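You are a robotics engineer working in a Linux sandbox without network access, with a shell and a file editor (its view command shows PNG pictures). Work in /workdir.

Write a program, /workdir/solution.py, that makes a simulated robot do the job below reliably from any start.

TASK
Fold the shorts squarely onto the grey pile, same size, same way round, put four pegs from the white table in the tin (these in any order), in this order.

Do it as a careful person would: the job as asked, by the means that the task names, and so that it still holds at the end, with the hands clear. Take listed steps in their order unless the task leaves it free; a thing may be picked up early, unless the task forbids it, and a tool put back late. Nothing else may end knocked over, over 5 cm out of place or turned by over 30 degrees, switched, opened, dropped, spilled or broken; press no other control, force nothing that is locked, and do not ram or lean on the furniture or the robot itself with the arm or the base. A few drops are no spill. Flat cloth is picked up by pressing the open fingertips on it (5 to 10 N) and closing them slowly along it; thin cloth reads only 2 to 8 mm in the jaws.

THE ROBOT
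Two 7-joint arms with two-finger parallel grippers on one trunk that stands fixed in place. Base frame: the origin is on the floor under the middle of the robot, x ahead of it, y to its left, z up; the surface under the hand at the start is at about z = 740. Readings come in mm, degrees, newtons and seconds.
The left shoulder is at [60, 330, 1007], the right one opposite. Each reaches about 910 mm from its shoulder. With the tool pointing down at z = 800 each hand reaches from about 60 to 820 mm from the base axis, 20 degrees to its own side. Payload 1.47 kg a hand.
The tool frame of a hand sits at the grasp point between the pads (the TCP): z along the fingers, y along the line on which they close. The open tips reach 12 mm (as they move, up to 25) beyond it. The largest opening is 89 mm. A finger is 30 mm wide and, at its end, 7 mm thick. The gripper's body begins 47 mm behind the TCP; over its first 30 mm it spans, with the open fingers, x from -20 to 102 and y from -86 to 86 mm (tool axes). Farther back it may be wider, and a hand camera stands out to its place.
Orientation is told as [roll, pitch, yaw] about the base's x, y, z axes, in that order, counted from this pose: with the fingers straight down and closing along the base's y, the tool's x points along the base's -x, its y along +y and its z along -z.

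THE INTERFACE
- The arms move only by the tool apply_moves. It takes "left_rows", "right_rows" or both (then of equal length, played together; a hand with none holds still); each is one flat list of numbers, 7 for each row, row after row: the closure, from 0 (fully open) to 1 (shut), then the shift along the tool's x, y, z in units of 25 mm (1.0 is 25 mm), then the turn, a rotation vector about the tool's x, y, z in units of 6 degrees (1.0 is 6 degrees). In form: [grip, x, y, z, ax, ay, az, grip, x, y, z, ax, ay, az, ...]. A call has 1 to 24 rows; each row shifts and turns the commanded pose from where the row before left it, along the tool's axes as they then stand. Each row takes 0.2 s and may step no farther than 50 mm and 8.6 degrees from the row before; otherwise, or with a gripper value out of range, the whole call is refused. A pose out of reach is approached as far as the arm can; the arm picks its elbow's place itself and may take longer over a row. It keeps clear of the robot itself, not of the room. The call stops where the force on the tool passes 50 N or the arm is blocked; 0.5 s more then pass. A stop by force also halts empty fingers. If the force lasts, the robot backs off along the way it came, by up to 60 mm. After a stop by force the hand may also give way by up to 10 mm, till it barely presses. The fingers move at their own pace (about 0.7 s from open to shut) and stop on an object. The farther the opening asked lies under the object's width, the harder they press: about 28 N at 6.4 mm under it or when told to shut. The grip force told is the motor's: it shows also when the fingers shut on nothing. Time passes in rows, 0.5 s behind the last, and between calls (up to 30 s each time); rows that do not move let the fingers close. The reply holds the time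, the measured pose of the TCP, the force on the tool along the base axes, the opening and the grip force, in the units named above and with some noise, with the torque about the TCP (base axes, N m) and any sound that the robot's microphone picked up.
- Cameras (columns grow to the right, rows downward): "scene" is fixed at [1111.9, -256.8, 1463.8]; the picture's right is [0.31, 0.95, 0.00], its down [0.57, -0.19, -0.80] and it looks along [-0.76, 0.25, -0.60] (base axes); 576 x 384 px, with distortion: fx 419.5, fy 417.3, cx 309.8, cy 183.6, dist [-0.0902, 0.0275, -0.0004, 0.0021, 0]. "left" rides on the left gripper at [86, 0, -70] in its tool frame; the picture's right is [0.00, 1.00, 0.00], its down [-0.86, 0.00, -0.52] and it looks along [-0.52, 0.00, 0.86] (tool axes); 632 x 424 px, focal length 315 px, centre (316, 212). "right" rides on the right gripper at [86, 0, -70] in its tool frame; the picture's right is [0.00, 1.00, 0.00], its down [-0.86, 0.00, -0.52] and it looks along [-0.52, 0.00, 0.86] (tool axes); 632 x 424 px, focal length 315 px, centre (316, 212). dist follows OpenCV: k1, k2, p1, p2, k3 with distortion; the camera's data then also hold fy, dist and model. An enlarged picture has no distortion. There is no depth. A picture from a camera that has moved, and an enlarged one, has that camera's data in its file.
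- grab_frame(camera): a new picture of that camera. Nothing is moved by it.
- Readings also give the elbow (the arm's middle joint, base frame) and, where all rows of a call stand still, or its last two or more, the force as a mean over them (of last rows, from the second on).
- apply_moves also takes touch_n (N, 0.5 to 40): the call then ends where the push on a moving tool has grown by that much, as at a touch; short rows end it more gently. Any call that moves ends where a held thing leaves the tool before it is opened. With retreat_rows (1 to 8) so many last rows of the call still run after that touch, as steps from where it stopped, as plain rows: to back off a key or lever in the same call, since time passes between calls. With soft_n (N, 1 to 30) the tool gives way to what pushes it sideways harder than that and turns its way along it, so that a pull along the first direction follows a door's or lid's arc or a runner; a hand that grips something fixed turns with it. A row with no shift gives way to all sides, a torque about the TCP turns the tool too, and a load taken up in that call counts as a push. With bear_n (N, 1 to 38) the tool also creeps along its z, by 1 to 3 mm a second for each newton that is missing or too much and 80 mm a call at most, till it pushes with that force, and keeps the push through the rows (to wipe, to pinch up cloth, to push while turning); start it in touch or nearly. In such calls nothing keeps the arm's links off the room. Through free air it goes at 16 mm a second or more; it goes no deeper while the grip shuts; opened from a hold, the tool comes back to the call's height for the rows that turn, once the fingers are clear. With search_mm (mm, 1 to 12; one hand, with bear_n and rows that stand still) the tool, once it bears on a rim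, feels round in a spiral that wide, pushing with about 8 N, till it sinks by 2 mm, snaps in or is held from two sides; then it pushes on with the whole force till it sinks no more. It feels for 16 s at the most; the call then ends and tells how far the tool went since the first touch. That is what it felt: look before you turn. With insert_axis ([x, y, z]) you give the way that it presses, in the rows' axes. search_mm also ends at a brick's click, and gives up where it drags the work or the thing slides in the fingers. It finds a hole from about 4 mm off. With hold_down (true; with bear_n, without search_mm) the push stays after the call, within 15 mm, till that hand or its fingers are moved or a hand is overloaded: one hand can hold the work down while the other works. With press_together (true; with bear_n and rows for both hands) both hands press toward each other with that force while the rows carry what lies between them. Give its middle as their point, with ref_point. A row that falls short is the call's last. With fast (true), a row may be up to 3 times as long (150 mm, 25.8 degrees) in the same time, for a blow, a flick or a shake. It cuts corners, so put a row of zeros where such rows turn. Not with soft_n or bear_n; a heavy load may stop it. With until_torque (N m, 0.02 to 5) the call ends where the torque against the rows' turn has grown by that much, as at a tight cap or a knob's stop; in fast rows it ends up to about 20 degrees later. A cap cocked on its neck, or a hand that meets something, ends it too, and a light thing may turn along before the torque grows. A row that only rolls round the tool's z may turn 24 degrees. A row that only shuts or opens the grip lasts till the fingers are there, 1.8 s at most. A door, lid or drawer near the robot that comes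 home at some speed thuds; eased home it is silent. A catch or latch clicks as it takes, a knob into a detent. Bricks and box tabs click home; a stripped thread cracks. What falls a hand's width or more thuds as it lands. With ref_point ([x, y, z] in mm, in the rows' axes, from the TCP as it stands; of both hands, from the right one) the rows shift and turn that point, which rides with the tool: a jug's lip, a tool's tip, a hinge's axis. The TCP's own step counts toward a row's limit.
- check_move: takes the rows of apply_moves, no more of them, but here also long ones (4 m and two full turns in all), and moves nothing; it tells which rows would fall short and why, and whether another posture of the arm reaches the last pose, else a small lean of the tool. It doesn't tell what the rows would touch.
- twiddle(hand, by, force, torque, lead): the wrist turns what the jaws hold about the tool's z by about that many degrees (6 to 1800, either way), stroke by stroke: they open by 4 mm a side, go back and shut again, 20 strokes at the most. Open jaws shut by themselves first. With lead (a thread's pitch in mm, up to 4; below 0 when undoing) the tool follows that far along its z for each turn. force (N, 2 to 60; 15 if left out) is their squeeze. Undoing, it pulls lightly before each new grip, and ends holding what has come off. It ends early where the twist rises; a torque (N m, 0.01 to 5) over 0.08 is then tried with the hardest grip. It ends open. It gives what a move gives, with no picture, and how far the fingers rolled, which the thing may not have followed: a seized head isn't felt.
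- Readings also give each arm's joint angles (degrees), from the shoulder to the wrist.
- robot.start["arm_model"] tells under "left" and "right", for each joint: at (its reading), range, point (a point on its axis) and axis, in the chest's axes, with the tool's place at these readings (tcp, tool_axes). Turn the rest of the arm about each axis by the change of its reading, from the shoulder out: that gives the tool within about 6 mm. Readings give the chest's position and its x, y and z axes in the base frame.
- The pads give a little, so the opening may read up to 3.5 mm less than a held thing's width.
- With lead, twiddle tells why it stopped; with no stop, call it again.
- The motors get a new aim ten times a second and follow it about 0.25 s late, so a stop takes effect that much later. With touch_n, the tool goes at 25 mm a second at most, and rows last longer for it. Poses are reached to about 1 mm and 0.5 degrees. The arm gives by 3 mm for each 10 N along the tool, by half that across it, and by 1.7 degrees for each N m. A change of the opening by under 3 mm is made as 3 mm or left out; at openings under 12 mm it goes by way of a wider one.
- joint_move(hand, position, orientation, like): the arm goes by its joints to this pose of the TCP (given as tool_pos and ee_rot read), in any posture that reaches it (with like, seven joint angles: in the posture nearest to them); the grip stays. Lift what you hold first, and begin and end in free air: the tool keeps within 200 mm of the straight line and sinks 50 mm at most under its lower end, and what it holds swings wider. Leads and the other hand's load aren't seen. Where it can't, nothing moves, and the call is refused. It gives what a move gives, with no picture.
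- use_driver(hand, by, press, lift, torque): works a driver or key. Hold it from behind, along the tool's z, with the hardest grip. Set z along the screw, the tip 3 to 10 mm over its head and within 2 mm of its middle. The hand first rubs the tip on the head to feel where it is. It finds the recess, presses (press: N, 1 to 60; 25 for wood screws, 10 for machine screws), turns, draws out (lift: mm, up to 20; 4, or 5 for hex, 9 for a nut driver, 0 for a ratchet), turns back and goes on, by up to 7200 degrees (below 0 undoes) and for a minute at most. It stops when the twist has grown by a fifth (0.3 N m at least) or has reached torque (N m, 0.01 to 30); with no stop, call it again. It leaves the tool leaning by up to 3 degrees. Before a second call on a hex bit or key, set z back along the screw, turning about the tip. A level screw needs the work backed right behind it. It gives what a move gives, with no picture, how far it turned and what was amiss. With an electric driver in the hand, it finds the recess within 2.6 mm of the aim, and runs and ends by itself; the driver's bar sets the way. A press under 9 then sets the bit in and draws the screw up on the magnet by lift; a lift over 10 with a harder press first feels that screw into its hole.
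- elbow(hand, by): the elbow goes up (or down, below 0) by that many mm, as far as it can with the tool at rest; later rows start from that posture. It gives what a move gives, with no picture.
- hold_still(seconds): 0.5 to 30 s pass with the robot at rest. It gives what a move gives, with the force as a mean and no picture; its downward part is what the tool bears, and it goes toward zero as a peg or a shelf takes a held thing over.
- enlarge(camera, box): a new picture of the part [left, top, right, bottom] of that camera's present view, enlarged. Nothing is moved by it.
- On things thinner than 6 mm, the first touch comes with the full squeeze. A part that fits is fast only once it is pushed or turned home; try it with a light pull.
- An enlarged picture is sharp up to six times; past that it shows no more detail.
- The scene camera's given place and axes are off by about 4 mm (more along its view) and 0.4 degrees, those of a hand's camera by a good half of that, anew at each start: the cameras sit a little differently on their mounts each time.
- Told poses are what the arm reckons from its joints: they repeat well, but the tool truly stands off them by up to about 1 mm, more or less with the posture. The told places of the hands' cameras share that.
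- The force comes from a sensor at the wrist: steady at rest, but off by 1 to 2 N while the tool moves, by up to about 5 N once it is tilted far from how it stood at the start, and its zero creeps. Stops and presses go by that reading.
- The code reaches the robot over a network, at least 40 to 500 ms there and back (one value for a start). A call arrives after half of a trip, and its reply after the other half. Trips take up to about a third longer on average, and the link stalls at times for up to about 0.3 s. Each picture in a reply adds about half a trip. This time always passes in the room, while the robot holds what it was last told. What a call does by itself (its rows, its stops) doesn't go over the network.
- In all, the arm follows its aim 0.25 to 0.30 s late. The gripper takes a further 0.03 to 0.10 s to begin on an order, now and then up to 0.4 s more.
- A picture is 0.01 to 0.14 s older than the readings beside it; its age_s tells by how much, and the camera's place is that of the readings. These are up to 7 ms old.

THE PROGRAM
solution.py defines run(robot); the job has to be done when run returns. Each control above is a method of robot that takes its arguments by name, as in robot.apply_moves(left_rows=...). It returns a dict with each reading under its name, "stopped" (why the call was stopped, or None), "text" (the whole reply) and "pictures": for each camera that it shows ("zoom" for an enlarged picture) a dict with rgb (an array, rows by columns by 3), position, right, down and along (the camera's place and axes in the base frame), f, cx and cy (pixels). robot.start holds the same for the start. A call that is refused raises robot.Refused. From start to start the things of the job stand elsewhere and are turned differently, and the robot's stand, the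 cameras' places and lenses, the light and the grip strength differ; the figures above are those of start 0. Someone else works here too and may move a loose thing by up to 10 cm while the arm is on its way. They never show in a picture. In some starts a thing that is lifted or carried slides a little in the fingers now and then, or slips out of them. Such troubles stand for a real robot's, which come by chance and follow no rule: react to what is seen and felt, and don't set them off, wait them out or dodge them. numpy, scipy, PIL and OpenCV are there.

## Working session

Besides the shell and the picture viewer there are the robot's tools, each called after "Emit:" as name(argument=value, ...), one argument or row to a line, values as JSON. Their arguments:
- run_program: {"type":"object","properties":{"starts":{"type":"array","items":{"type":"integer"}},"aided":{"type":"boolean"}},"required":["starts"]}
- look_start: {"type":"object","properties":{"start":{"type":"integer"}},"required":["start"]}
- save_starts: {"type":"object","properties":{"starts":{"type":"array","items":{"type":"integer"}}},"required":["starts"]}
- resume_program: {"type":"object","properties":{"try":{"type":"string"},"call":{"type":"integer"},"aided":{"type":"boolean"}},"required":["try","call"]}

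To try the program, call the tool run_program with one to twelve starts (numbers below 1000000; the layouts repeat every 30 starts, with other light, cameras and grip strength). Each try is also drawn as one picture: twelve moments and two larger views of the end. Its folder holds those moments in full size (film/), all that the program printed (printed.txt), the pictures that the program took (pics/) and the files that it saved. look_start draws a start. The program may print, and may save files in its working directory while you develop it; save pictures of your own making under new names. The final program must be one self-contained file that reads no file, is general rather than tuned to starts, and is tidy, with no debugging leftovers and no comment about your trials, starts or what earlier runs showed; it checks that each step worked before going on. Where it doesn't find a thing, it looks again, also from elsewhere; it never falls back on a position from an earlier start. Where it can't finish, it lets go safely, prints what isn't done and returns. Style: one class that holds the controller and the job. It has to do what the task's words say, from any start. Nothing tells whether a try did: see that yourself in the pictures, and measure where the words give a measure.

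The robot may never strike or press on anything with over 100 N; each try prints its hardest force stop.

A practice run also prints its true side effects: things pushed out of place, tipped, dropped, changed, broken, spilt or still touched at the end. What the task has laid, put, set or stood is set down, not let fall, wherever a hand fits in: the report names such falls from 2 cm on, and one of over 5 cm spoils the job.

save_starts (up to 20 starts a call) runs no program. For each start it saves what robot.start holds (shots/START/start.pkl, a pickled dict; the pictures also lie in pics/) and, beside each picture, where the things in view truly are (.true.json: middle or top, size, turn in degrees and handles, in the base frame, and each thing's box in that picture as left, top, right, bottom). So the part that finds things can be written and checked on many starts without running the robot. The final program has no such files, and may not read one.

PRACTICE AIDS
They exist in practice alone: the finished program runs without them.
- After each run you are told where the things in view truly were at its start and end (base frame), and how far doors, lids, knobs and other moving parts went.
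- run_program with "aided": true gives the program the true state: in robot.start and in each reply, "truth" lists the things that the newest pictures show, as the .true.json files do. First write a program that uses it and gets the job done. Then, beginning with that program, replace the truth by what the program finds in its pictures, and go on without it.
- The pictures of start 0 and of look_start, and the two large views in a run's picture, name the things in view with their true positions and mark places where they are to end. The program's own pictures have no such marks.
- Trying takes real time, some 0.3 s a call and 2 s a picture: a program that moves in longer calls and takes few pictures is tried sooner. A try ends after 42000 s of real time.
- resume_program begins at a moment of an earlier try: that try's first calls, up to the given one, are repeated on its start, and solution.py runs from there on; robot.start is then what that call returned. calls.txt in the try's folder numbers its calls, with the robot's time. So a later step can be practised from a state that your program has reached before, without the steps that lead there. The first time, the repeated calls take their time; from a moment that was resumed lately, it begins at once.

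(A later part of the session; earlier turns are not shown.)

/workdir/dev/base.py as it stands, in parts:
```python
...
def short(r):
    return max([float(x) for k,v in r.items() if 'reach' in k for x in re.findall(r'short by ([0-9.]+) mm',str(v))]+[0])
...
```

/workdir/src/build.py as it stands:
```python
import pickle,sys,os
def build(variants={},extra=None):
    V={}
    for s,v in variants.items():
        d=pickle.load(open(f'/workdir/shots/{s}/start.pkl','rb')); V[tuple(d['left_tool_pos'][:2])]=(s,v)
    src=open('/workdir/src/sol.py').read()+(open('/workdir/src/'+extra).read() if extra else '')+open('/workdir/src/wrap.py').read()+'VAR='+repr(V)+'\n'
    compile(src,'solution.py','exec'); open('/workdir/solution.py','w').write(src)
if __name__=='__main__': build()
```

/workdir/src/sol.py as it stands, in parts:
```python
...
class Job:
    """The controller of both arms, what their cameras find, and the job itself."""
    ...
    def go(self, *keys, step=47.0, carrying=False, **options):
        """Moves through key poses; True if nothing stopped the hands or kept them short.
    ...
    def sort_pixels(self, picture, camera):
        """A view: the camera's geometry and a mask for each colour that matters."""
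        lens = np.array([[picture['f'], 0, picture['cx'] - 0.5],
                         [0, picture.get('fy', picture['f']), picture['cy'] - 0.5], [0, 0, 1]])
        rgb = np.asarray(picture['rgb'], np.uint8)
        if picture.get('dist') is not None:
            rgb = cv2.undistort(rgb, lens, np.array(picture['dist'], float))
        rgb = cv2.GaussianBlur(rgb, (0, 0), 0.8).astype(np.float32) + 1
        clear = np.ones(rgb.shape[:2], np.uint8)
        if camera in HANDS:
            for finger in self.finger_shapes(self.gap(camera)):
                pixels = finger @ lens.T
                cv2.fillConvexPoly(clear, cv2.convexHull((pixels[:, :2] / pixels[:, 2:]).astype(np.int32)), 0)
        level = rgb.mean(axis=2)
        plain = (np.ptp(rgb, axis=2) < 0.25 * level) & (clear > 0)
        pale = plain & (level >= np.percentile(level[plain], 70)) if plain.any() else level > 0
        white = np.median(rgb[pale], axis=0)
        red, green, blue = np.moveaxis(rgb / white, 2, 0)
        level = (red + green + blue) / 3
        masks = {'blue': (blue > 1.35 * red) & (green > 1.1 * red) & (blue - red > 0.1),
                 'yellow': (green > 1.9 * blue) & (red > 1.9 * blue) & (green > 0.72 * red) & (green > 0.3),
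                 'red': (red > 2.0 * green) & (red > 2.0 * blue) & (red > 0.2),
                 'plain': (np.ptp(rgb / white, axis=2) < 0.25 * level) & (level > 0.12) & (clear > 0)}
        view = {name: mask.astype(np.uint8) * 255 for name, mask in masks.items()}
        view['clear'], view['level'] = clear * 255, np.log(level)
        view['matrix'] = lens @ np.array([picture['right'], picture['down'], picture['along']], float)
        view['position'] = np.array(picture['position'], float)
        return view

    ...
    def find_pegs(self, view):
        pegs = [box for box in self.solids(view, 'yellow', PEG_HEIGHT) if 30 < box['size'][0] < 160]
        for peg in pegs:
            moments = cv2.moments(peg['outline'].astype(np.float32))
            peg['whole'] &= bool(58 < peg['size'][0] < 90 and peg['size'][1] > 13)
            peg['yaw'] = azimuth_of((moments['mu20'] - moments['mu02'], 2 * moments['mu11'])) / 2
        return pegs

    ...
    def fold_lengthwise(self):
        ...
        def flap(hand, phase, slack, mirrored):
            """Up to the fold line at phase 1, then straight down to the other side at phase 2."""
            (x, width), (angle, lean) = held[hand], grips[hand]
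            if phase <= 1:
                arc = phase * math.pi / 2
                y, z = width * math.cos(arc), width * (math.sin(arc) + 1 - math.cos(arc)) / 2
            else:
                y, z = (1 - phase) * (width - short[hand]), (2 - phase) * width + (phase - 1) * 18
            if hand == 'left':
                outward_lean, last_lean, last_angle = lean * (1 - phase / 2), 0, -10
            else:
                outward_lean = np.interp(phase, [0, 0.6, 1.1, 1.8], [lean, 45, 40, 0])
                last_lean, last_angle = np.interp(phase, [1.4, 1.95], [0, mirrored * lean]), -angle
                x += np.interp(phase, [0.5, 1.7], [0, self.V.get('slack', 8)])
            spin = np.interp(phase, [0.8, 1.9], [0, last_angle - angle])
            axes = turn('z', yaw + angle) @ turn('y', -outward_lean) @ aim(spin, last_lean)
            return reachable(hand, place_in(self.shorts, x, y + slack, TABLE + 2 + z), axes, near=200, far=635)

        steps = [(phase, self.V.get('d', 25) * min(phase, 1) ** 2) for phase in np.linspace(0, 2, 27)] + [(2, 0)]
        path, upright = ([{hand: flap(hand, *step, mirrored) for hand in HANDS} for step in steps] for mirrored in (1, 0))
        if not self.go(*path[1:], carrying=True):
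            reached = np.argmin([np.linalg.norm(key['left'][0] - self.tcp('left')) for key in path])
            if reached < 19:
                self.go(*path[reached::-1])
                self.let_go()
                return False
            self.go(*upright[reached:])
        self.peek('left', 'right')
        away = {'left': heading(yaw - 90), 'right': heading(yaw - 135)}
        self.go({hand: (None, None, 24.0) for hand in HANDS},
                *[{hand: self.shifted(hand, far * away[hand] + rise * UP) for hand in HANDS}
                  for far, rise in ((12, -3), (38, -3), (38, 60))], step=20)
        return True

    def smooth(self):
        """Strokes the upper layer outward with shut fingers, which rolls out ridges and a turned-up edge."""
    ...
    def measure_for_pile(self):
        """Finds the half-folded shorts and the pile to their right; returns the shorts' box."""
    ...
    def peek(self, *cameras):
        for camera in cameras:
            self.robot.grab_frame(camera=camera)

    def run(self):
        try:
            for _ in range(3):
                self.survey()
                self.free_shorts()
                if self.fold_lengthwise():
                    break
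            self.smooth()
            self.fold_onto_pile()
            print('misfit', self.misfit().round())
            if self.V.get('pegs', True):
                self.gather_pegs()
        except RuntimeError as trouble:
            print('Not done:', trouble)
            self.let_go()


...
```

View /workdir/tmp/a.png

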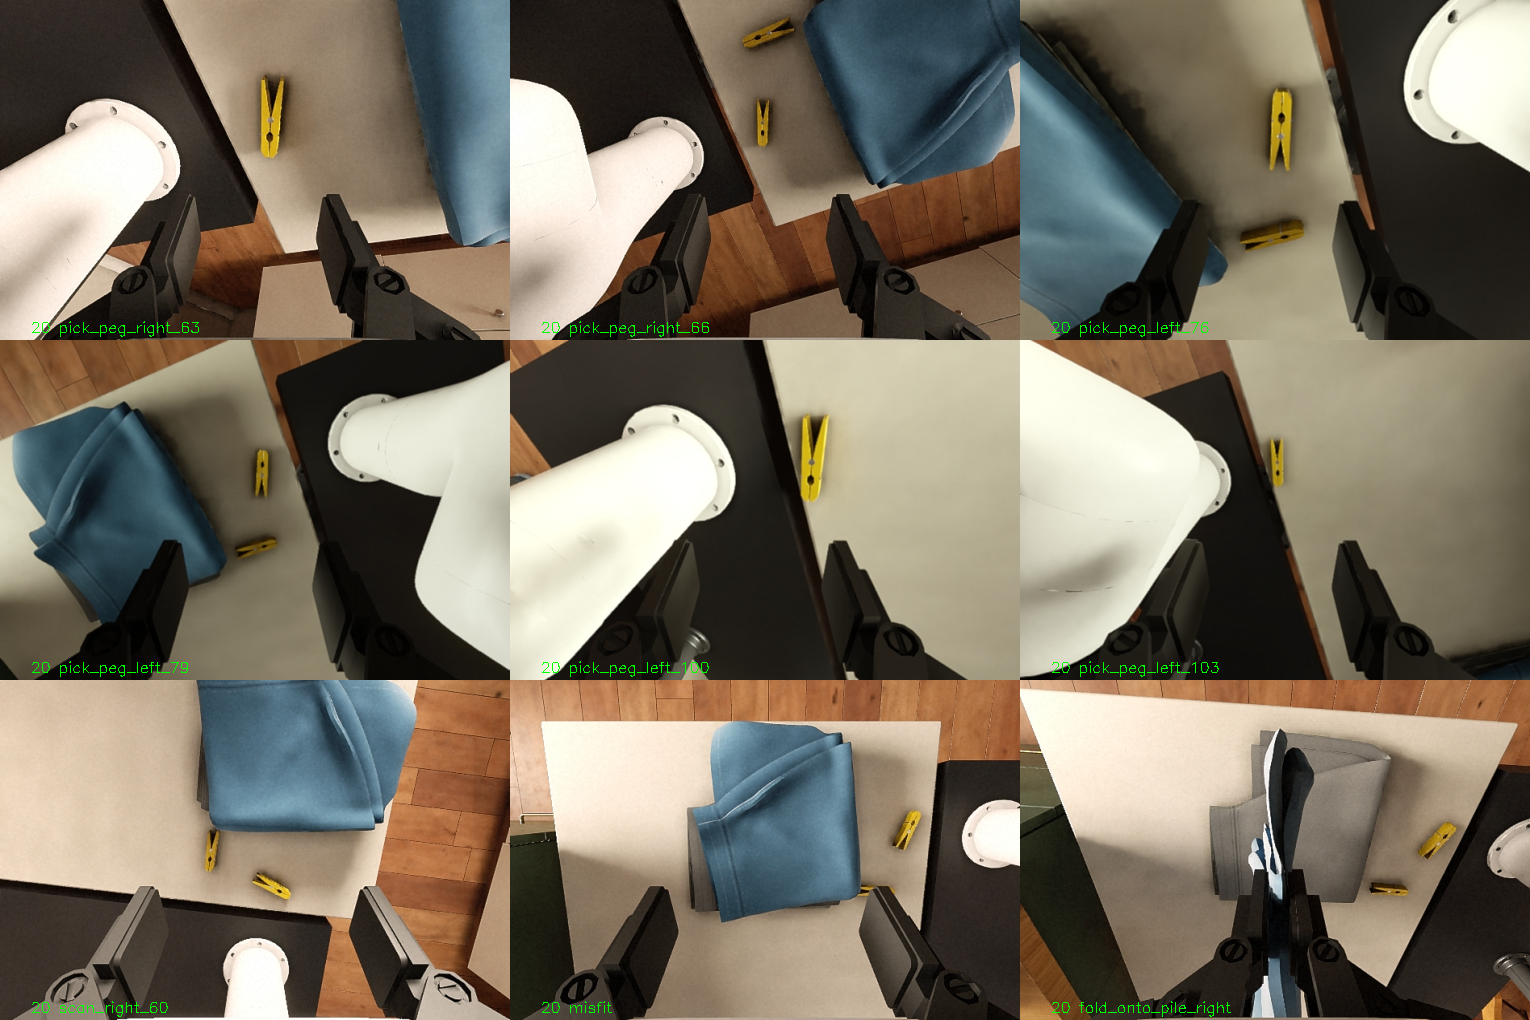

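```bash
cd /workdir; cat > tmp/p1.py <<'E'
import sys,pickle,glob; sys.path.insert(0,'/workdir/src')
import numpy as np, cv2, importlib, sol
class R: start={}
ims=[]
for n in sys.argv[2:]:
    f=glob.glob(f'runs/{sys.argv[1]}/{n}*.pkl')[0]
    p,t,g=pickle.load(open(f,'rb'))
    cam='left' if 'left' in n else 'right'
    j=sol.Job(R); j.state={cam+'_finger_gap':g}
    v=j.sort_pixels(p,cam)
    im=np.zeros_like(p['rgb']); im[v['plain']>0]=(120,120,120); im[v['blue']>0]=(255,0,0); im[v['yellow']>0]=(0,255,255); im[v['red']>0]=(0,0,255)
    ims.append(cv2.resize(im,(510,340)))
    print(n,[(q['centre'].round(),q['size'].round(),q['whole']) for q in j.find_pegs(v)])
while len(ims)%3: ims.append(ims[0]*0)
cv2.imwrite('tmp/a.png',np.vstack([np.hstack(ims[i:i+3]) for i in range(0,len(ims),3)]))
E
python tmp/p1.py 015_start20 pick_peg_right_63 pick_peg_right_66 pick_peg_left_76 pick_peg_left_79 pick_peg_left_100 pick_peg_left_103; ls dev tmp; grep -n "pick_peg\|loose_pegs\|set_down" runs/015_start14/log.txt | cut -c1-330 | sed -n 1,70p
```

```text
pick_peg_right_63 []
pick_peg_right_66 []
pick_peg_left_76 []
pick_peg_left_79 []
pick_peg_left_100 []
pick_peg_left_103 [(array([197., 318.]), array([70., 21.]), True)]
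dev:
base.py
clear.py
e1.py
e2.py
e3.py
e4.py
e5.py
e6.py
fake.py
kin.py
mk.py
show.py
vis.py

tmp:
a.png
a1.png
a2.png
b.png
b.py
c.py
cl.pkl
cr.pkl
e1.pkl
e3.pkl
f0.pkl
f1.pkl
f1.txt
f2.pkl
f2.txt
f3.pkl
f4.pkl
fake0.txt
fake1.txt
fake10.txt
fake11.txt
fake12.txt
fake122.txt
fake123.txt
fake13.txt
fake14.txt
fake15.txt
fake153.txt
fake16.txt
fake17.txt
fake18.txt
fake19.txt
fake2.txt
fake20.txt
fake21.txt
fake22.txt
fake23.txt
fake24.txt
fake25.txt
fake26.txt
fake27.txt
fake28.txt
fake29.txt
fake3.txt
fake32.txt
fake33.txt
fake4.txt
fake5.txt
fake6.txt
fake63.txt
fake7.txt
fake8.txt
fake9.txt
fake92.txt
fake93.txt
gl.pkl
gr.pkl
h0.pkl
h1.pkl
h2.pkl
h3.pkl
lay.py
lay.txt
log.txt
m_right0.png
m_scene0.png
mk5.py
mk6.py
mont.py
o.py
p1.py
p2.py
summ.py
t1.pkl
t2.pkl
t3.pkl
v1.py
v2.py
v3.py
169:   = loose_pegs [{'centre': [235.8, -464.8], 'size': [65.1, 19.1], 'yaw': 46.0, 'whole': True}, {'centre': [245.9, -279.2], 'size': [68.2, 19.3], 'yaw': -12.6, 'whole': True}]
170:[61] gather_pegs>pick_peg>hover JM t=135.1  | r [235,-465,867] f=[0,1,0] gap=88.8 q=[-134,110,125,160,-62,121,-19]
171:[62] gather_pegs>pick_peg>hover t=136.1  | r [237,-464,867] f=[0,0,0] gap=60.0 q=[-135,109,125,160,-62,120,-19]
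172:[63] gather_pegs>pick_peg pic right
180:   = loose_pegs [{'centre': [238.5, -461.0], 'size': [71.4, 19.1], 'yaw': 45.5, 'whole': True}]
181:[64] gather_pegs>pick_peg t=138.0  | r [241,-462,765] f=[0,0,0] gap=36.0 q=[-142,99,98,161,-78,107,-24]
182:[65] gather_pegs>pick_peg t=139.6  | r [240,-461,747] f=[0,0,0] gap=36.0 q=[-144,100,94,162,-82,106,-25]
183:[66] gather_pegs>pick_peg t=141.5  | r [240,-460,746] f=[0,-1,3] gap=16.8 q=[-144,100,93,162,-83,105,-25]
184:[67] gather_pegs>pick_peg t=143.2  | r [246,-463,871] f=[0,0,0] gap=16.8 q=[-133,95,120,153,-56,112,-20]
185:   = pick_peg True
188:[70] gather_pegs>lay_aside>set_down t=150.2  | r [343,31,757] f=[-1,0,0] gap=0.0 q=[45,16,7,131,-3,34,55]
189:[71] gather_pegs>lay_aside>set_down t=151.4  | r [344,30,748] f=[0,0,0] gap=0.0 q=[45,18,7,131,-4,32,55]
190:[72] gather_pegs>lay_aside>set_down t=153.5 stopped in row 6 (right hand): the force on the tool changed by as much as was asked; the  | r [344,30,740] f=[0,0,1] gap=0.0 q=[45,19,7,131,-4,31,55]
191:[73] gather_pegs>lay_aside>set_down t=154.6  | r [344,30,740] f=[1,-1,2] gap=11.5 q=[45,19,7,131,-4,31,55]
192:[74] gather_pegs>lay_aside>set_down t=156.0  | r [343,29,862] f=[0,0,0] gap=12.0 q=[44,4,8,126,-1,50,53]
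193:   = set_down True
194:[75] gather_pegs>pick_peg>hover JM t=159.7  | r [251,-281,867] f=[0,0,0] gap=12.0 q=[-91,98,125,162,-53,111,87]
195:[76] gather_pegs>pick_peg>hover t=160.6  | r [252,-280,866] f=[0,0,0] gap=60.0 q=[-91,97,125,161,-53,111,87]
196:[77] gather_pegs>pick_peg pic right
204:   = loose_pegs [{'centre': [248.2, -279.9], 'size': [72.5, 18.6], 'yaw': -12.9, 'whole': True}]
205:[78] gather_pegs>pick_peg t=162.6  | r [263,-282,763] f=[0,0,0] gap=36.0 q=[-92,96,98,161,-72,106,85]
206:[79] gather_pegs>pick_peg t=164.2  | r [261,-282,746] f=[0,0,0] gap=36.0 q=[-93,95,94,162,-76,104,84]
207:[80] gather_pegs>pick_peg t=165.5  | r [260,-282,746] f=[1,0,6] gap=16.8 q=[-94,95,94,162,-76,104,84]
208:[81] gather_pegs>pick_peg t=166.8  | r [269,-280,867] f=[0,0,0] gap=16.8 q=[-84,92,119,153,-52,112,88]
209:   = pick_peg True
212:[84] gather_pegs>lay_aside>set_down t=171.5  | r [443,31,758] f=[0,1,4] gap=16.8 q=[-21,81,88,109,-82,85,88]
213:[85] gather_pegs>lay_aside>set_down t=172.8 stopped in row 2 (right hand): the force on the tool changed by as much as was asked; the  | r [443,31,758] f=[0,1,1] gap=16.8 q=[-21,81,88,109,-82,85,88]
214:[86] gather_pegs>lay_aside>set_down t=174.7  | r [443,31,758] f=[0,0,1] gap=28.3 q=[-21,81,88,109,-82,85,88]
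215:[87] gather_pegs>lay_aside>set_down t=176.0  | r [443,31,864] f=[0,0,0] gap=28.3 q=[-21,74,98,105,-73,93,86]
216:   = set_down True
229:   = loose_pegs [{'centre': [408.8, 41.2], 'size': [39.5, 37.3], 'yaw': 4.7, 'whole': False}, {'centre': [208.6, 458.0], 'size': [69.0, 19.9], 'yaw': -82.8, 'whole': True}, {'centre': [292.5, 409.2], 'size': [65.4, 18.0], 'yaw': -3.3, 'whole': True}]
230:[91] gather_pegs>pick_peg>hover JM t=184.4  | l [344,31,868] f=[0,-1,-1] gap=88.8 q=[44,-5,2,136,0,49,47]
231:[92] gather_pegs>pick_peg>hover t=186.6  | l [343,30,866] f=[0,-1,0] gap=60.0 q=[44,-5,2,136,0,49,46]
232:[93] gather_pegs>pick_peg pic left
239:   = loose_pegs [{'centre': [413.5, 31.0], 'size': [54.0, 45.0], 'yaw': -46.8, 'whole': False}]
240:[94] gather_pegs>pick_peg>hover t=189.1  | l [414,31,867] f=[0,0,0] gap=60.0 q=[41,4,0,125,0,51,-7]
241:[95] gather_pegs>pick_peg pic left
250:   = loose_pegs [{'centre': [434.4, 29.9], 'size': [90.0, 52.4], 'yaw': -10.7, 'whole': False}]
251:[96] gather_pegs>pick_peg>hover t=191.3  | l [434,30,868] f=[0,0,0] gap=60.0 q=[41,7,-2,122,1,51,28]
252:[97] gather_pegs>pick_peg pic left
262:   = loose_pegs [{'centre': [212.2, 442.1], 'size': [45.6, 20.1], 'yaw': -59.7, 'whole': False}, {'centre': [433.2, 29.0], 'size': [90.6, 53.3], 'yaw': -10.6, 'whole': False}]
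263:[98] gather_pegs>pick_peg>hover t=192.7  | l [433,29,867] f=[0,0,0] gap=60.0 q=[41,7,-2,122,0,51,28]
264:[99] gather_pegs>pick_peg pic left
274:   = loose_pegs [{'centre': [211.6, 443.3], 'size': [46.5, 20.1], 'yaw': -61.0, 'whole': False}, {'centre': [432.7, 28.9], 'size': [90.4, 53.3], 'yaw': -11.2, 'whole': False}]
275:   = pick_peg False
276:[100] gather_pegs>pick_peg>hover t=194.3  | l [444,30,867] f=[-1,-1,0] gap=60.0 q=[41,8,-3,120,1,52,38]
277:[101] gather_pegs>pick_peg pic left
285:   = loose_pegs [{'centre': [433.0, 28.6], 'size': [90.5, 53.0], 'yaw': -10.6, 'whole': False}]
286:[102] gather_pegs>pick_peg>hover t=195.9  | l [433,29,867] f=[0,-1,0] gap=60.0 q=[41,7,-2,122,0,52,28]
287:[103] gather_pegs>pick_peg pic left
297:   = loose_pegs [{'centre': [211.5, 444.0], 'size': [47.1, 21.9], 'yaw': -62.1, 'whole': False}, {'centre': [432.8, 28.9], 'size': [90.6, 53.1], 'yaw': -11.0, 'whole': False}]
298:[104] gather_pegs>pick_peg>hover t=197.4  | l [433,28,867] f=[0,0,0] gap=60.0 q=[41,7,-2,121,0,52,28]
299:[105] gather_pegs>pick_peg pic left
309:   = loose_pegs [{'centre': [212.3, 444.1], 'size': [48.3, 21.5], 'yaw': -61.1, 'whole': False}, {'centre': [432.7, 29.1], 'size': [90.4, 53.3], 'yaw': -10.8, 'whole': False}]
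310:[106] gather_pegs>pick_peg>hover t=198.8  | l [432,30,867] f=[0,-1,0] gap=60.0 q=[40,7,-2,122,0,51,28]
311:[107] gather_pegs>pick_peg pic left
321:   = loose_pegs [{'centre': [212.1, 444.2], 'size': [48.5, 21.5], 'yaw': -62.0, 'whole': False}, {'centre': [432.7, 29.2], 'size': [90.4, 53.4], 'yaw': -11.2, 'whole': False}]
322:   = pick_peg False
323:[108] gather_pegs>pick_peg>hover t=200.5  | l [409,40,867] f=[0,-1,0] gap=60.0 q=[42,2,-2,128,0,50,44]
324:[109] gather_pegs>pick_peg pic left
332:   = loose_pegs [{'centre': [432.9, 28.5], 'size': [90.5, 53.1], 'yaw': -11.1, 'whole': False}]
333:[110] gather_pegs>pick_peg>hover t=202.1  | l [433,29,866] f=[0,0,0] gap=60.0 q=[40,7,-1,121,0,52,28]
334:[111] gather_pegs>pick_peg pic left
344:   = loose_pegs [{'centre': [212.1, 445.4], 'size': [51.1, 22.9], 'yaw': -65.7, 'whole': False}, {'centre': [267.7, 404.1], 'size': [35.0, 14.8], 'yaw': -32.1, 'whole': False}, {'centre': [432.9, 29.0], 'size': [90.8, 53.3], 'yaw': -10.8, 'whole': False}]
345:[112] gather_pegs>pick_peg>hover t=203.5  | l [432,29,867] f=[0,0,-1] gap=60.0 q=[40,7,-1,122,0,51,28]
346:[113] gather_pegs>pick_peg pic left
356:   = loose_pegs [{'centre': [212.4, 442.7], 'size': [46.5, 20.1], 'yaw': -61.1, 'whole': False}, {'centre': [432.8, 29.0], 'size': [90.2, 53.3], 'yaw': -11.0, 'whole': False}]
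357:[114] gather_pegs>pick_peg>hover t=205.0  | l [433,30,867] f=[0,-1,0] gap=60.0 q=[40,7,-1,122,0,52,28]
358:[115] gather_pegs>pick_peg pic left
368:   = loose_pegs [{'centre': [211.5, 443.6], 'size': [47.8, 20.9], 'yaw': -62.0, 'whole': False}, {'centre': [432.9, 29.0], 'size': [90.0, 53.3], 'yaw': -10.9, 'whole': False}]
```

View /workdir/tmp/a.png

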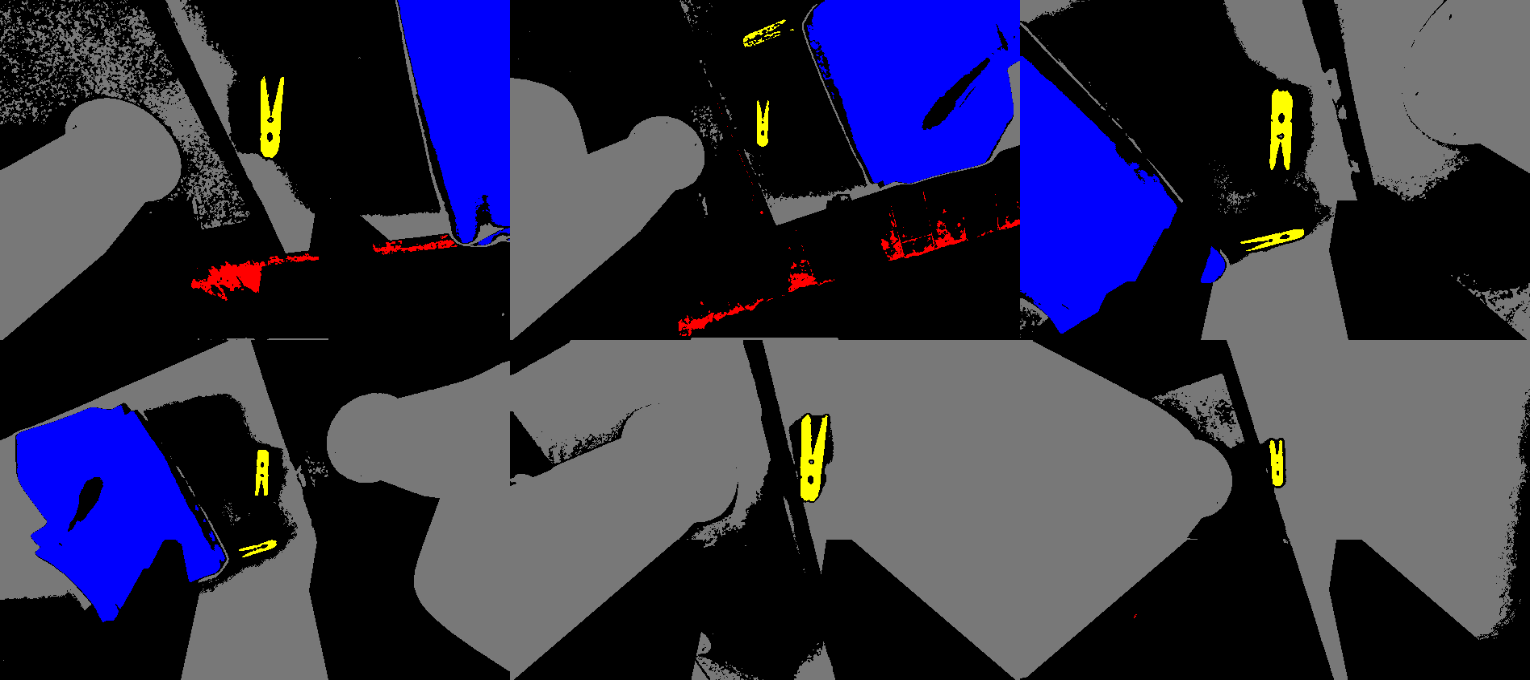

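```bash
cd /workdir; python dev/show.py 015 only=20,0,9,14 'o:measure_for_pile_right#0' 'o:fold_onto_pile_right' 'o:misfit' rel=1 box=50,520,-700,-230 h=380 asp=1 z=778 cols=4; sed -n 183,189p runs/015_start14/log.txt | cut -c1-300; for s in 0 9 11 14 17 24 123 20; do echo == $s; grep -A1 "misfit pic" runs/015_start$s/log.txt | tail -1; grep "fold_onto_pile t=" runs/015_start$s/log.txt | tail -2 | sed 's/q=\[[^]]*\]//g'; grep "= find_pile" runs/015_start$s/log.txt | tail -1;  done
```

```text
[66] gather_pegs>pick_peg t=141.5  | r [240,-460,746] f=[0,-1,3] gap=16.8 q=[-144,100,93,162,-83,105,-25]
[67] gather_pegs>pick_peg t=143.2  | r [246,-463,871] f=[0,0,0] gap=16.8 q=[-133,95,120,153,-56,112,-20]
   = pick_peg True
[68] gather_pegs>lay_aside JM t=147.9 stopped (right hand): the held thing left the tool; the commanded pose is now the measured | r [367,16,855] f=[-1,1,0] gap=0.0 q=[43,5,6,126,-1,48,46] !! heard: thud
[69] gather_pegs>lay_aside t=148.8  | r [345,28,857] f=[0,0,0] gap=0.0 q=[44,4,7,127,-1,49,52]
[70] gather_pegs>lay_aside>set_down t=150.2  | r [343,31,757] f=[-1,0,0] gap=0.0 q=[45,16,7,131,-3,34,55]
[71] gather_pegs>lay_aside>set_down t=151.4  | r [344,30,748] f=[0,0,0] gap=0.0 q=[45,18,7,131,-4,32,55]
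== 0
      T shorts [[682, -563, 774], [715, -577, 749], [778, -499, 769], [774, -457, 800]] [777.0, -299.0, 774.0] 803.0
[53] fold_onto_pile t=129.9  | l [538,-302,790] f=[1,-10,0] gap=10.3  | r [539,-538,795] f=[1,10,0] gap=10.0 
[54] fold_onto_pile t=132.5  | l [475,-297,867] f=[0,0,0] gap=31.9  | r [473,-541,875] f=[0,0,0] gap=31.9 
   = find_pile {'centre': [635.5, -439.5], 'yaw': -0.7, 'size': [272.0, 310.0], 'score': 0.5}
== 9
      T shorts [[524, -615, 773], [557, -617, 751], [620, -534, 769], [618, -507, 794]] [621.0, -335.0, 775.0] 803.0
[53] fold_onto_pile t=116.1  | l [384,-332,796] f=[0,-9,0] gap=8.4  | r [381,-588,793] f=[1,10,0] gap=10.8 
[54] fold_onto_pile t=118.4  | l [322,-331,874] f=[0,0,0] gap=32.0  | r [316,-591,874] f=[0,0,0] gap=32.4 
   = find_pile {'centre': [480.0, -466.1], 'yaw': 1.1, 'size': [272.0, 310.0], 'score': 0.6}
== 11
      T shorts [[731, -532, 774], [756, -559, 750], [818, -467, 769], [809, -419, 808]] [820.0, -267.0, 775.0] 808.0
[35] fold_onto_pile t=90.7  | l [574,-263,790] f=[2,-10,1] gap=10.0  | r [581,-494,797] f=[1,10,0] gap=9.7 
[36] fold_onto_pile t=93.0  | l [511,-259,867] f=[0,0,0] gap=32.1  | r [514,-501,876] f=[0,0,0] gap=31.6 
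   = find_pile {'centre': [675.6, -397.5], 'yaw': 0.8, 'size': [272.0, 310.0], 'score': 0.5}
== 14
      T shorts [[519, -543, 775], [550, -560, 774], [610, -452, 776], [598, -448, 795]] [604.0, -260.0, 789.0] 804.0
[54] fold_onto_pile t=120.0  | l [380,-283,798] f=[0,-7,1] gap=8.4  | r [374,-508,793] f=[1,6,0] gap=10.1 
[55] fold_onto_pile t=122.4  | l [315,-281,874] f=[0,0,0] gap=31.7  | r [309,-508,873] f=[0,0,0] gap=32.4 
   = find_pile {'centre': [474.0, -409.8], 'yaw': -0.5, 'size': [272.0, 310.0], 'score': 0.5}
== 17
      T shorts [[638, -615, 773], [662, -640, 776], [712, -556, 773], [706, -529, 798]] [715.0, -357.0, 777.0] 805.0
[35] fold_onto_pile t=84.1  | l [482,-363,789] f=[1,-5,0] gap=9.9  | r [480,-592,796] f=[1,5,1] gap=8.4 
[36] fold_onto_pile t=87.2  | l [417,-360,866] f=[0,0,0] gap=32.3  | r [412,-592,874] f=[0,0,0] gap=31.7 
   = find_pile {'centre': [577.1, -500.9], 'yaw': -0.8, 'size': [272.0, 310.0], 'score': 0.5}
== 24
      T shorts [[511, -430, 773], [552, -436, 762], [604, -348, 778], [598, -327, 797]] [597.0, -152.0, 780.0] 802.0
[35] fold_onto_pile t=84.8  | l [372,-179,796] f=[1,-3,1] gap=7.5  | r [374,-404,794] f=[1,3,0] gap=10.9 
[36] fold_onto_pile t=87.1  | l [305,-177,874] f=[0,-1,0] gap=31.6  | r [308,-405,873] f=[0,0,-1] gap=32.0 
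   = find_pile {'centre': [470.0, -302.3], 'yaw': 1.0, 'size': [272.0, 310.0], 'score': 0.5}
== 123
      T shorts [[545, -488, 775], [599, -503, 768], [649, -399, 775], [651, -382, 791]] [644.0, -206.0, 777.0] 803.0
[35] fold_onto_pile t=100.2  | l [419,-231,797] f=[1,-8,1] gap=10.4  | r [421,-459,794] f=[1,8,0] gap=9.1 
[36] fold_onto_pile t=102.9  | l [353,-230,874] f=[0,0,0] gap=32.0  | r [357,-463,874] f=[0,0,-1] gap=31.7 
   = find_pile {'centre': [516.5, -351.8], 'yaw': 2.0, 'size': [272.0, 310.0], 'score': 0.6}
== 20
      T shorts [[538, -507, 776], [574, -512, 750], [613, -377, 776], [599, -351, 800]] [570.0, -183.0, 778.0] 803.0
[54] fold_onto_pile t=111.4  | l [389,-239,795] f=[1,-3,1] gap=8.0  | r [396,-470,795] f=[1,3,0] gap=8.8 
[55] fold_onto_pile t=113.6  | l [323,-242,873] f=[0,0,0] gap=32.0  | r [330,-473,875] f=[0,0,0] gap=32.0 
   = find_pile {'centre': [489.4, -359.4], 'yaw': 3.0, 'size': [272.0, 310.0], 'score': 0.6}
```

View /workdir/tmp/a.png

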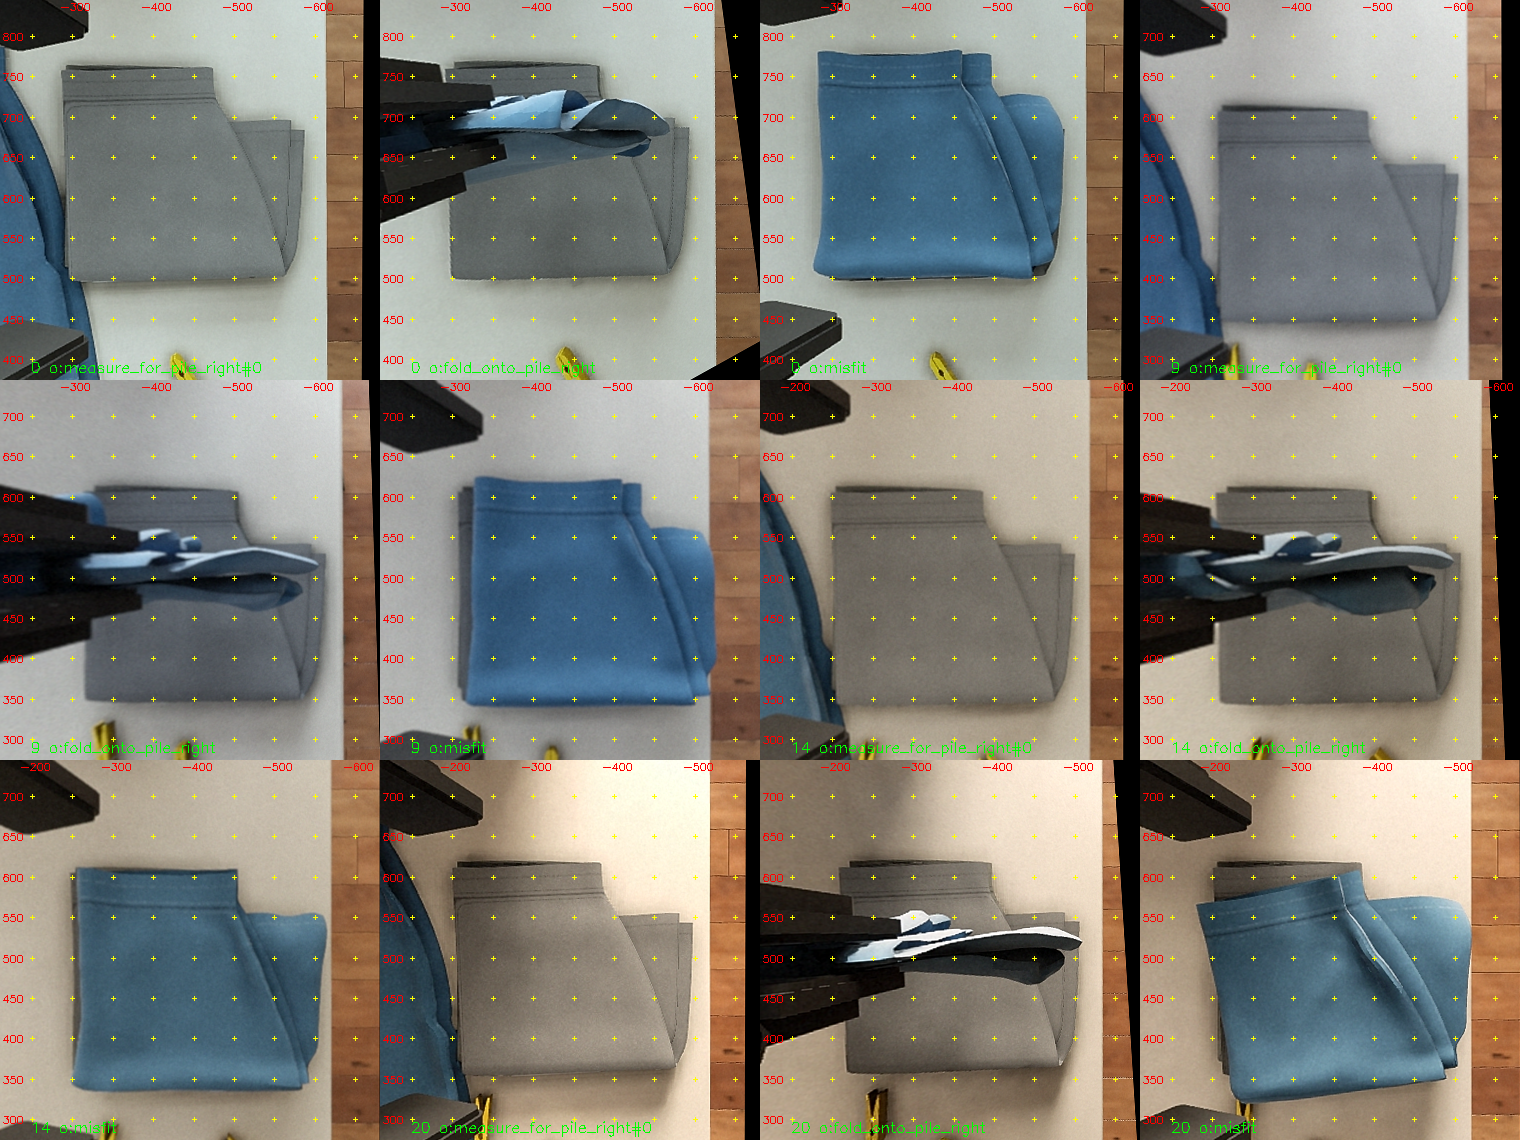

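```bash
cd /workdir; python dev/show.py 014 'o:measure_for_pile_left#0' rel=1 box=-40,530,-380,60 h=330 asp=0.77 z=752 cols=6; cp tmp/a.png tmp/a1.png; python dev/show.py 015 'o:peek_scene' rel=1 box=-40,530,-380,60 h=330 asp=0.77 z=752 cols=6; python -c "
import cv2,numpy as np
cv2.imwrite('/workdir/tmp/a.png',np.vstack([cv2.imread('/workdir/tmp/a1.png'),cv2.imread('/workdir/tmp/a.png')]))"; head -1 runs/014*/log.txt | grep start | paste - - | cut -c1-200
```

```text
==> runs/014_start122/log.txt <==	start 122 {'sz': -3, 'kl': 10, 'kr': -8, 'aw': 0.4, 'sm': 2}
==> runs/014_start123/log.txt <==	start 123 {'sz': -3, 'kl': 10, 'kr': -8, 'aw': 0.4, 'rl': 0.7, 'slack': 22, 'sm': 1}
==> runs/014_start152/log.txt <==	start 152 {'op': 32.0, 'sz': -3, 'rl': 0.4, 'aw': 0.6, 'sm': 1}
==> runs/014_start153/log.txt <==	start 153 {'op': 32.0, 'sz': -3, 'rl': 1, 'aw': 0.6, 'slack': 8, 'sm': 2}
==> runs/014_start2/log.txt <==	start 2 {'sz': -3, 'sm': 1}
==> runs/014_start3/log.txt <==	start 3 {'sz': -3, 'sm': 2}
==> runs/014_start32/log.txt <==	start 32 {'rl': 0.7, 'sz': -3, 'sm': 1}
==> runs/014_start33/log.txt <==	start 33 {'rl': 0.7, 'sz': -3, 'sm': 2}
==> runs/014_start62/log.txt <==	start 62 {'rroll': 35, 'lroll': 25, 'zend': 22, 'sz': -3, 'sm': 2}
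==> runs/014_start63/log.txt <==	start 63 {'rroll': 35, 'lroll': 25, 'zend': 22, 'sz': -3, 'sm': 1}
==> runs/014_start92/log.txt <==	start 92 {'rl': 0.7, 'rroll': 30, 'lroll': 25, 'zend': 22, 'sz': -3, 'sm': 2}
==> runs/014_start93/log.txt <==	start 93 {'rl': 1, 'rroll': 30, 'lroll': 25, 'zend': 22, 'sz': -3, 'sm': 1}
```

View /workdir/tmp/a.png

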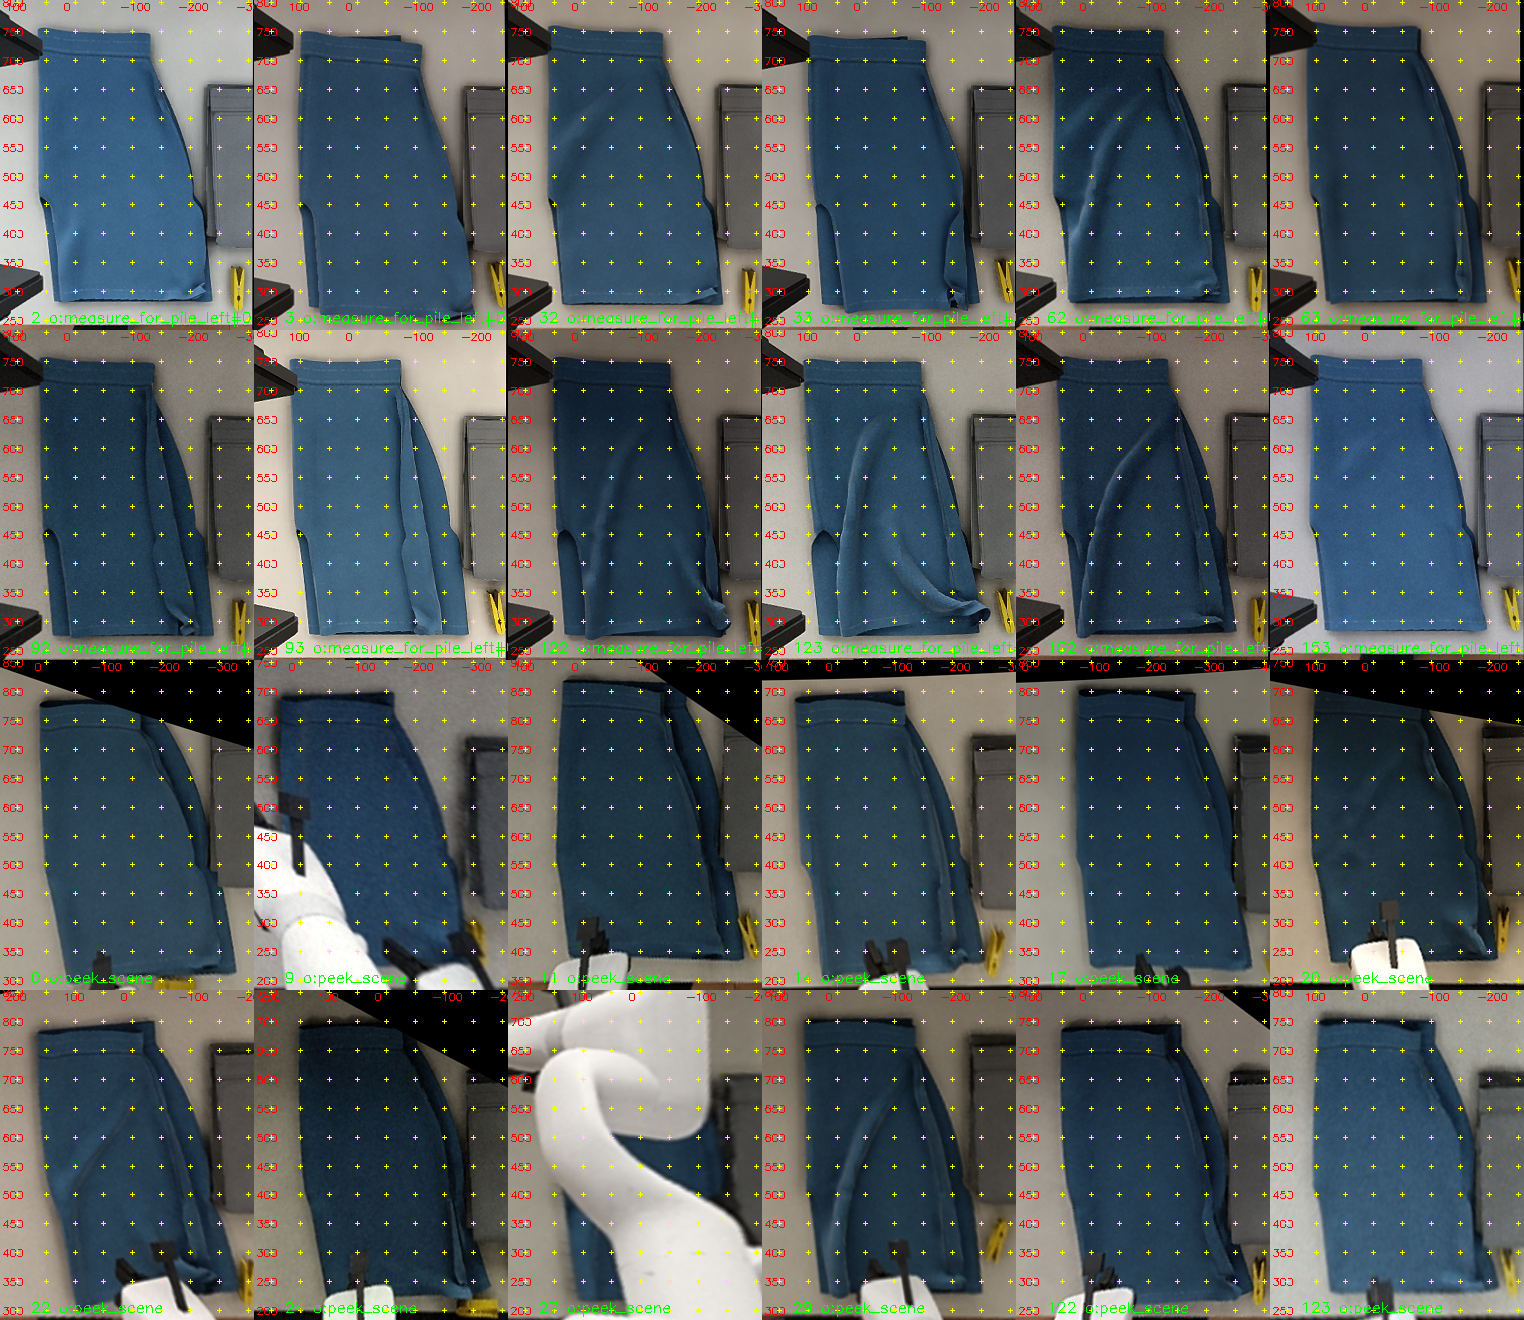

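```bash
cd /workdir; cp src/sol.py src/sol_v3.py; python - <<'E'
s=open('src/sol.py').read()
s=s.replace("""                y, z = (1 - phase) * (width - short[hand]), (2 - phase) * width + (phase - 1) * 18
""","""                y, z = (1 - phase) * (width - short[hand]), (2 - phase) * width + (phase - 1) * 18
            z += np.interp(phase, [0.6, 0.95, 1.05, 1.4], np.array([0, 1, 1, 0]) * self.V.get('a' + hand[0], 0))
""")
s=s.replace("""        if not self.go(*path[1:], carrying=True):
            reached""","""        first = 1
        for last in self.V.get('stops', ()):
            self.go(*path[first:last + 1], carrying=True)
            first = last + 1
            self.peek('scene', 'left')
        if not self.go(*path[first:], carrying=True):
            reached""")
s=s.replace("""for far, rise in ((12, -3), (38, -3), (38, 60))], step=20)""","""for far, rise in ((12, self.V.get('sz', -3)), (38, self.V.get('sz', -3)), (38, 60))], step=20)""")
s=s.replace("self.V.get('d', 25)","self.V.get('d', 0)")
s=s.replace("""            self.smooth()
""","""            if self.V.get('f1'):
                return self.measure_for_pile()
""")
s=s.replace("""        plain = (np.ptp(rgb, axis=2) < 0.25 * level) & (clear > 0)
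""","""        plain = (np.ptp(rgb, axis=2) < 0.25 * level) & (clear > 0) & (rgb.max(axis=2) < 250)
""")
open('src/sol.py','w').write(s)
E
cat > tmp/b.py <<'E'
import sys; sys.path.insert(0,'/workdir/src')
from build import build
st=(13,15,17)
V={2:dict(ar=-15,stops=st),3:dict(ar=20,al=5,stops=st),32:dict(stops=st),33:dict(ar=-15),
62:dict(ar=20,al=5),63:dict(ar=20,al=5,sz=0),92:dict(ar=20,al=5,d=10),93:dict(ar=35,al=15,sz=0),
122:dict(ar=20,al=5,d=10,sz=0),123:dict(ar=35,al=15,d=10),152:dict(ar=20,al=5,sz=0),182:dict(ar=35,al=5,sz=0)}
for v in V.values(): v['f1']=1
build(V); print(list(V))
E
python tmp/b.py; python src/fake.py 2 | tail -3
```

```text
[2, 3, 32, 33, 62, 63, 92, 93, 122, 123, 152, 182]
== 2 [275.  70.] t=42 in tin 0
```

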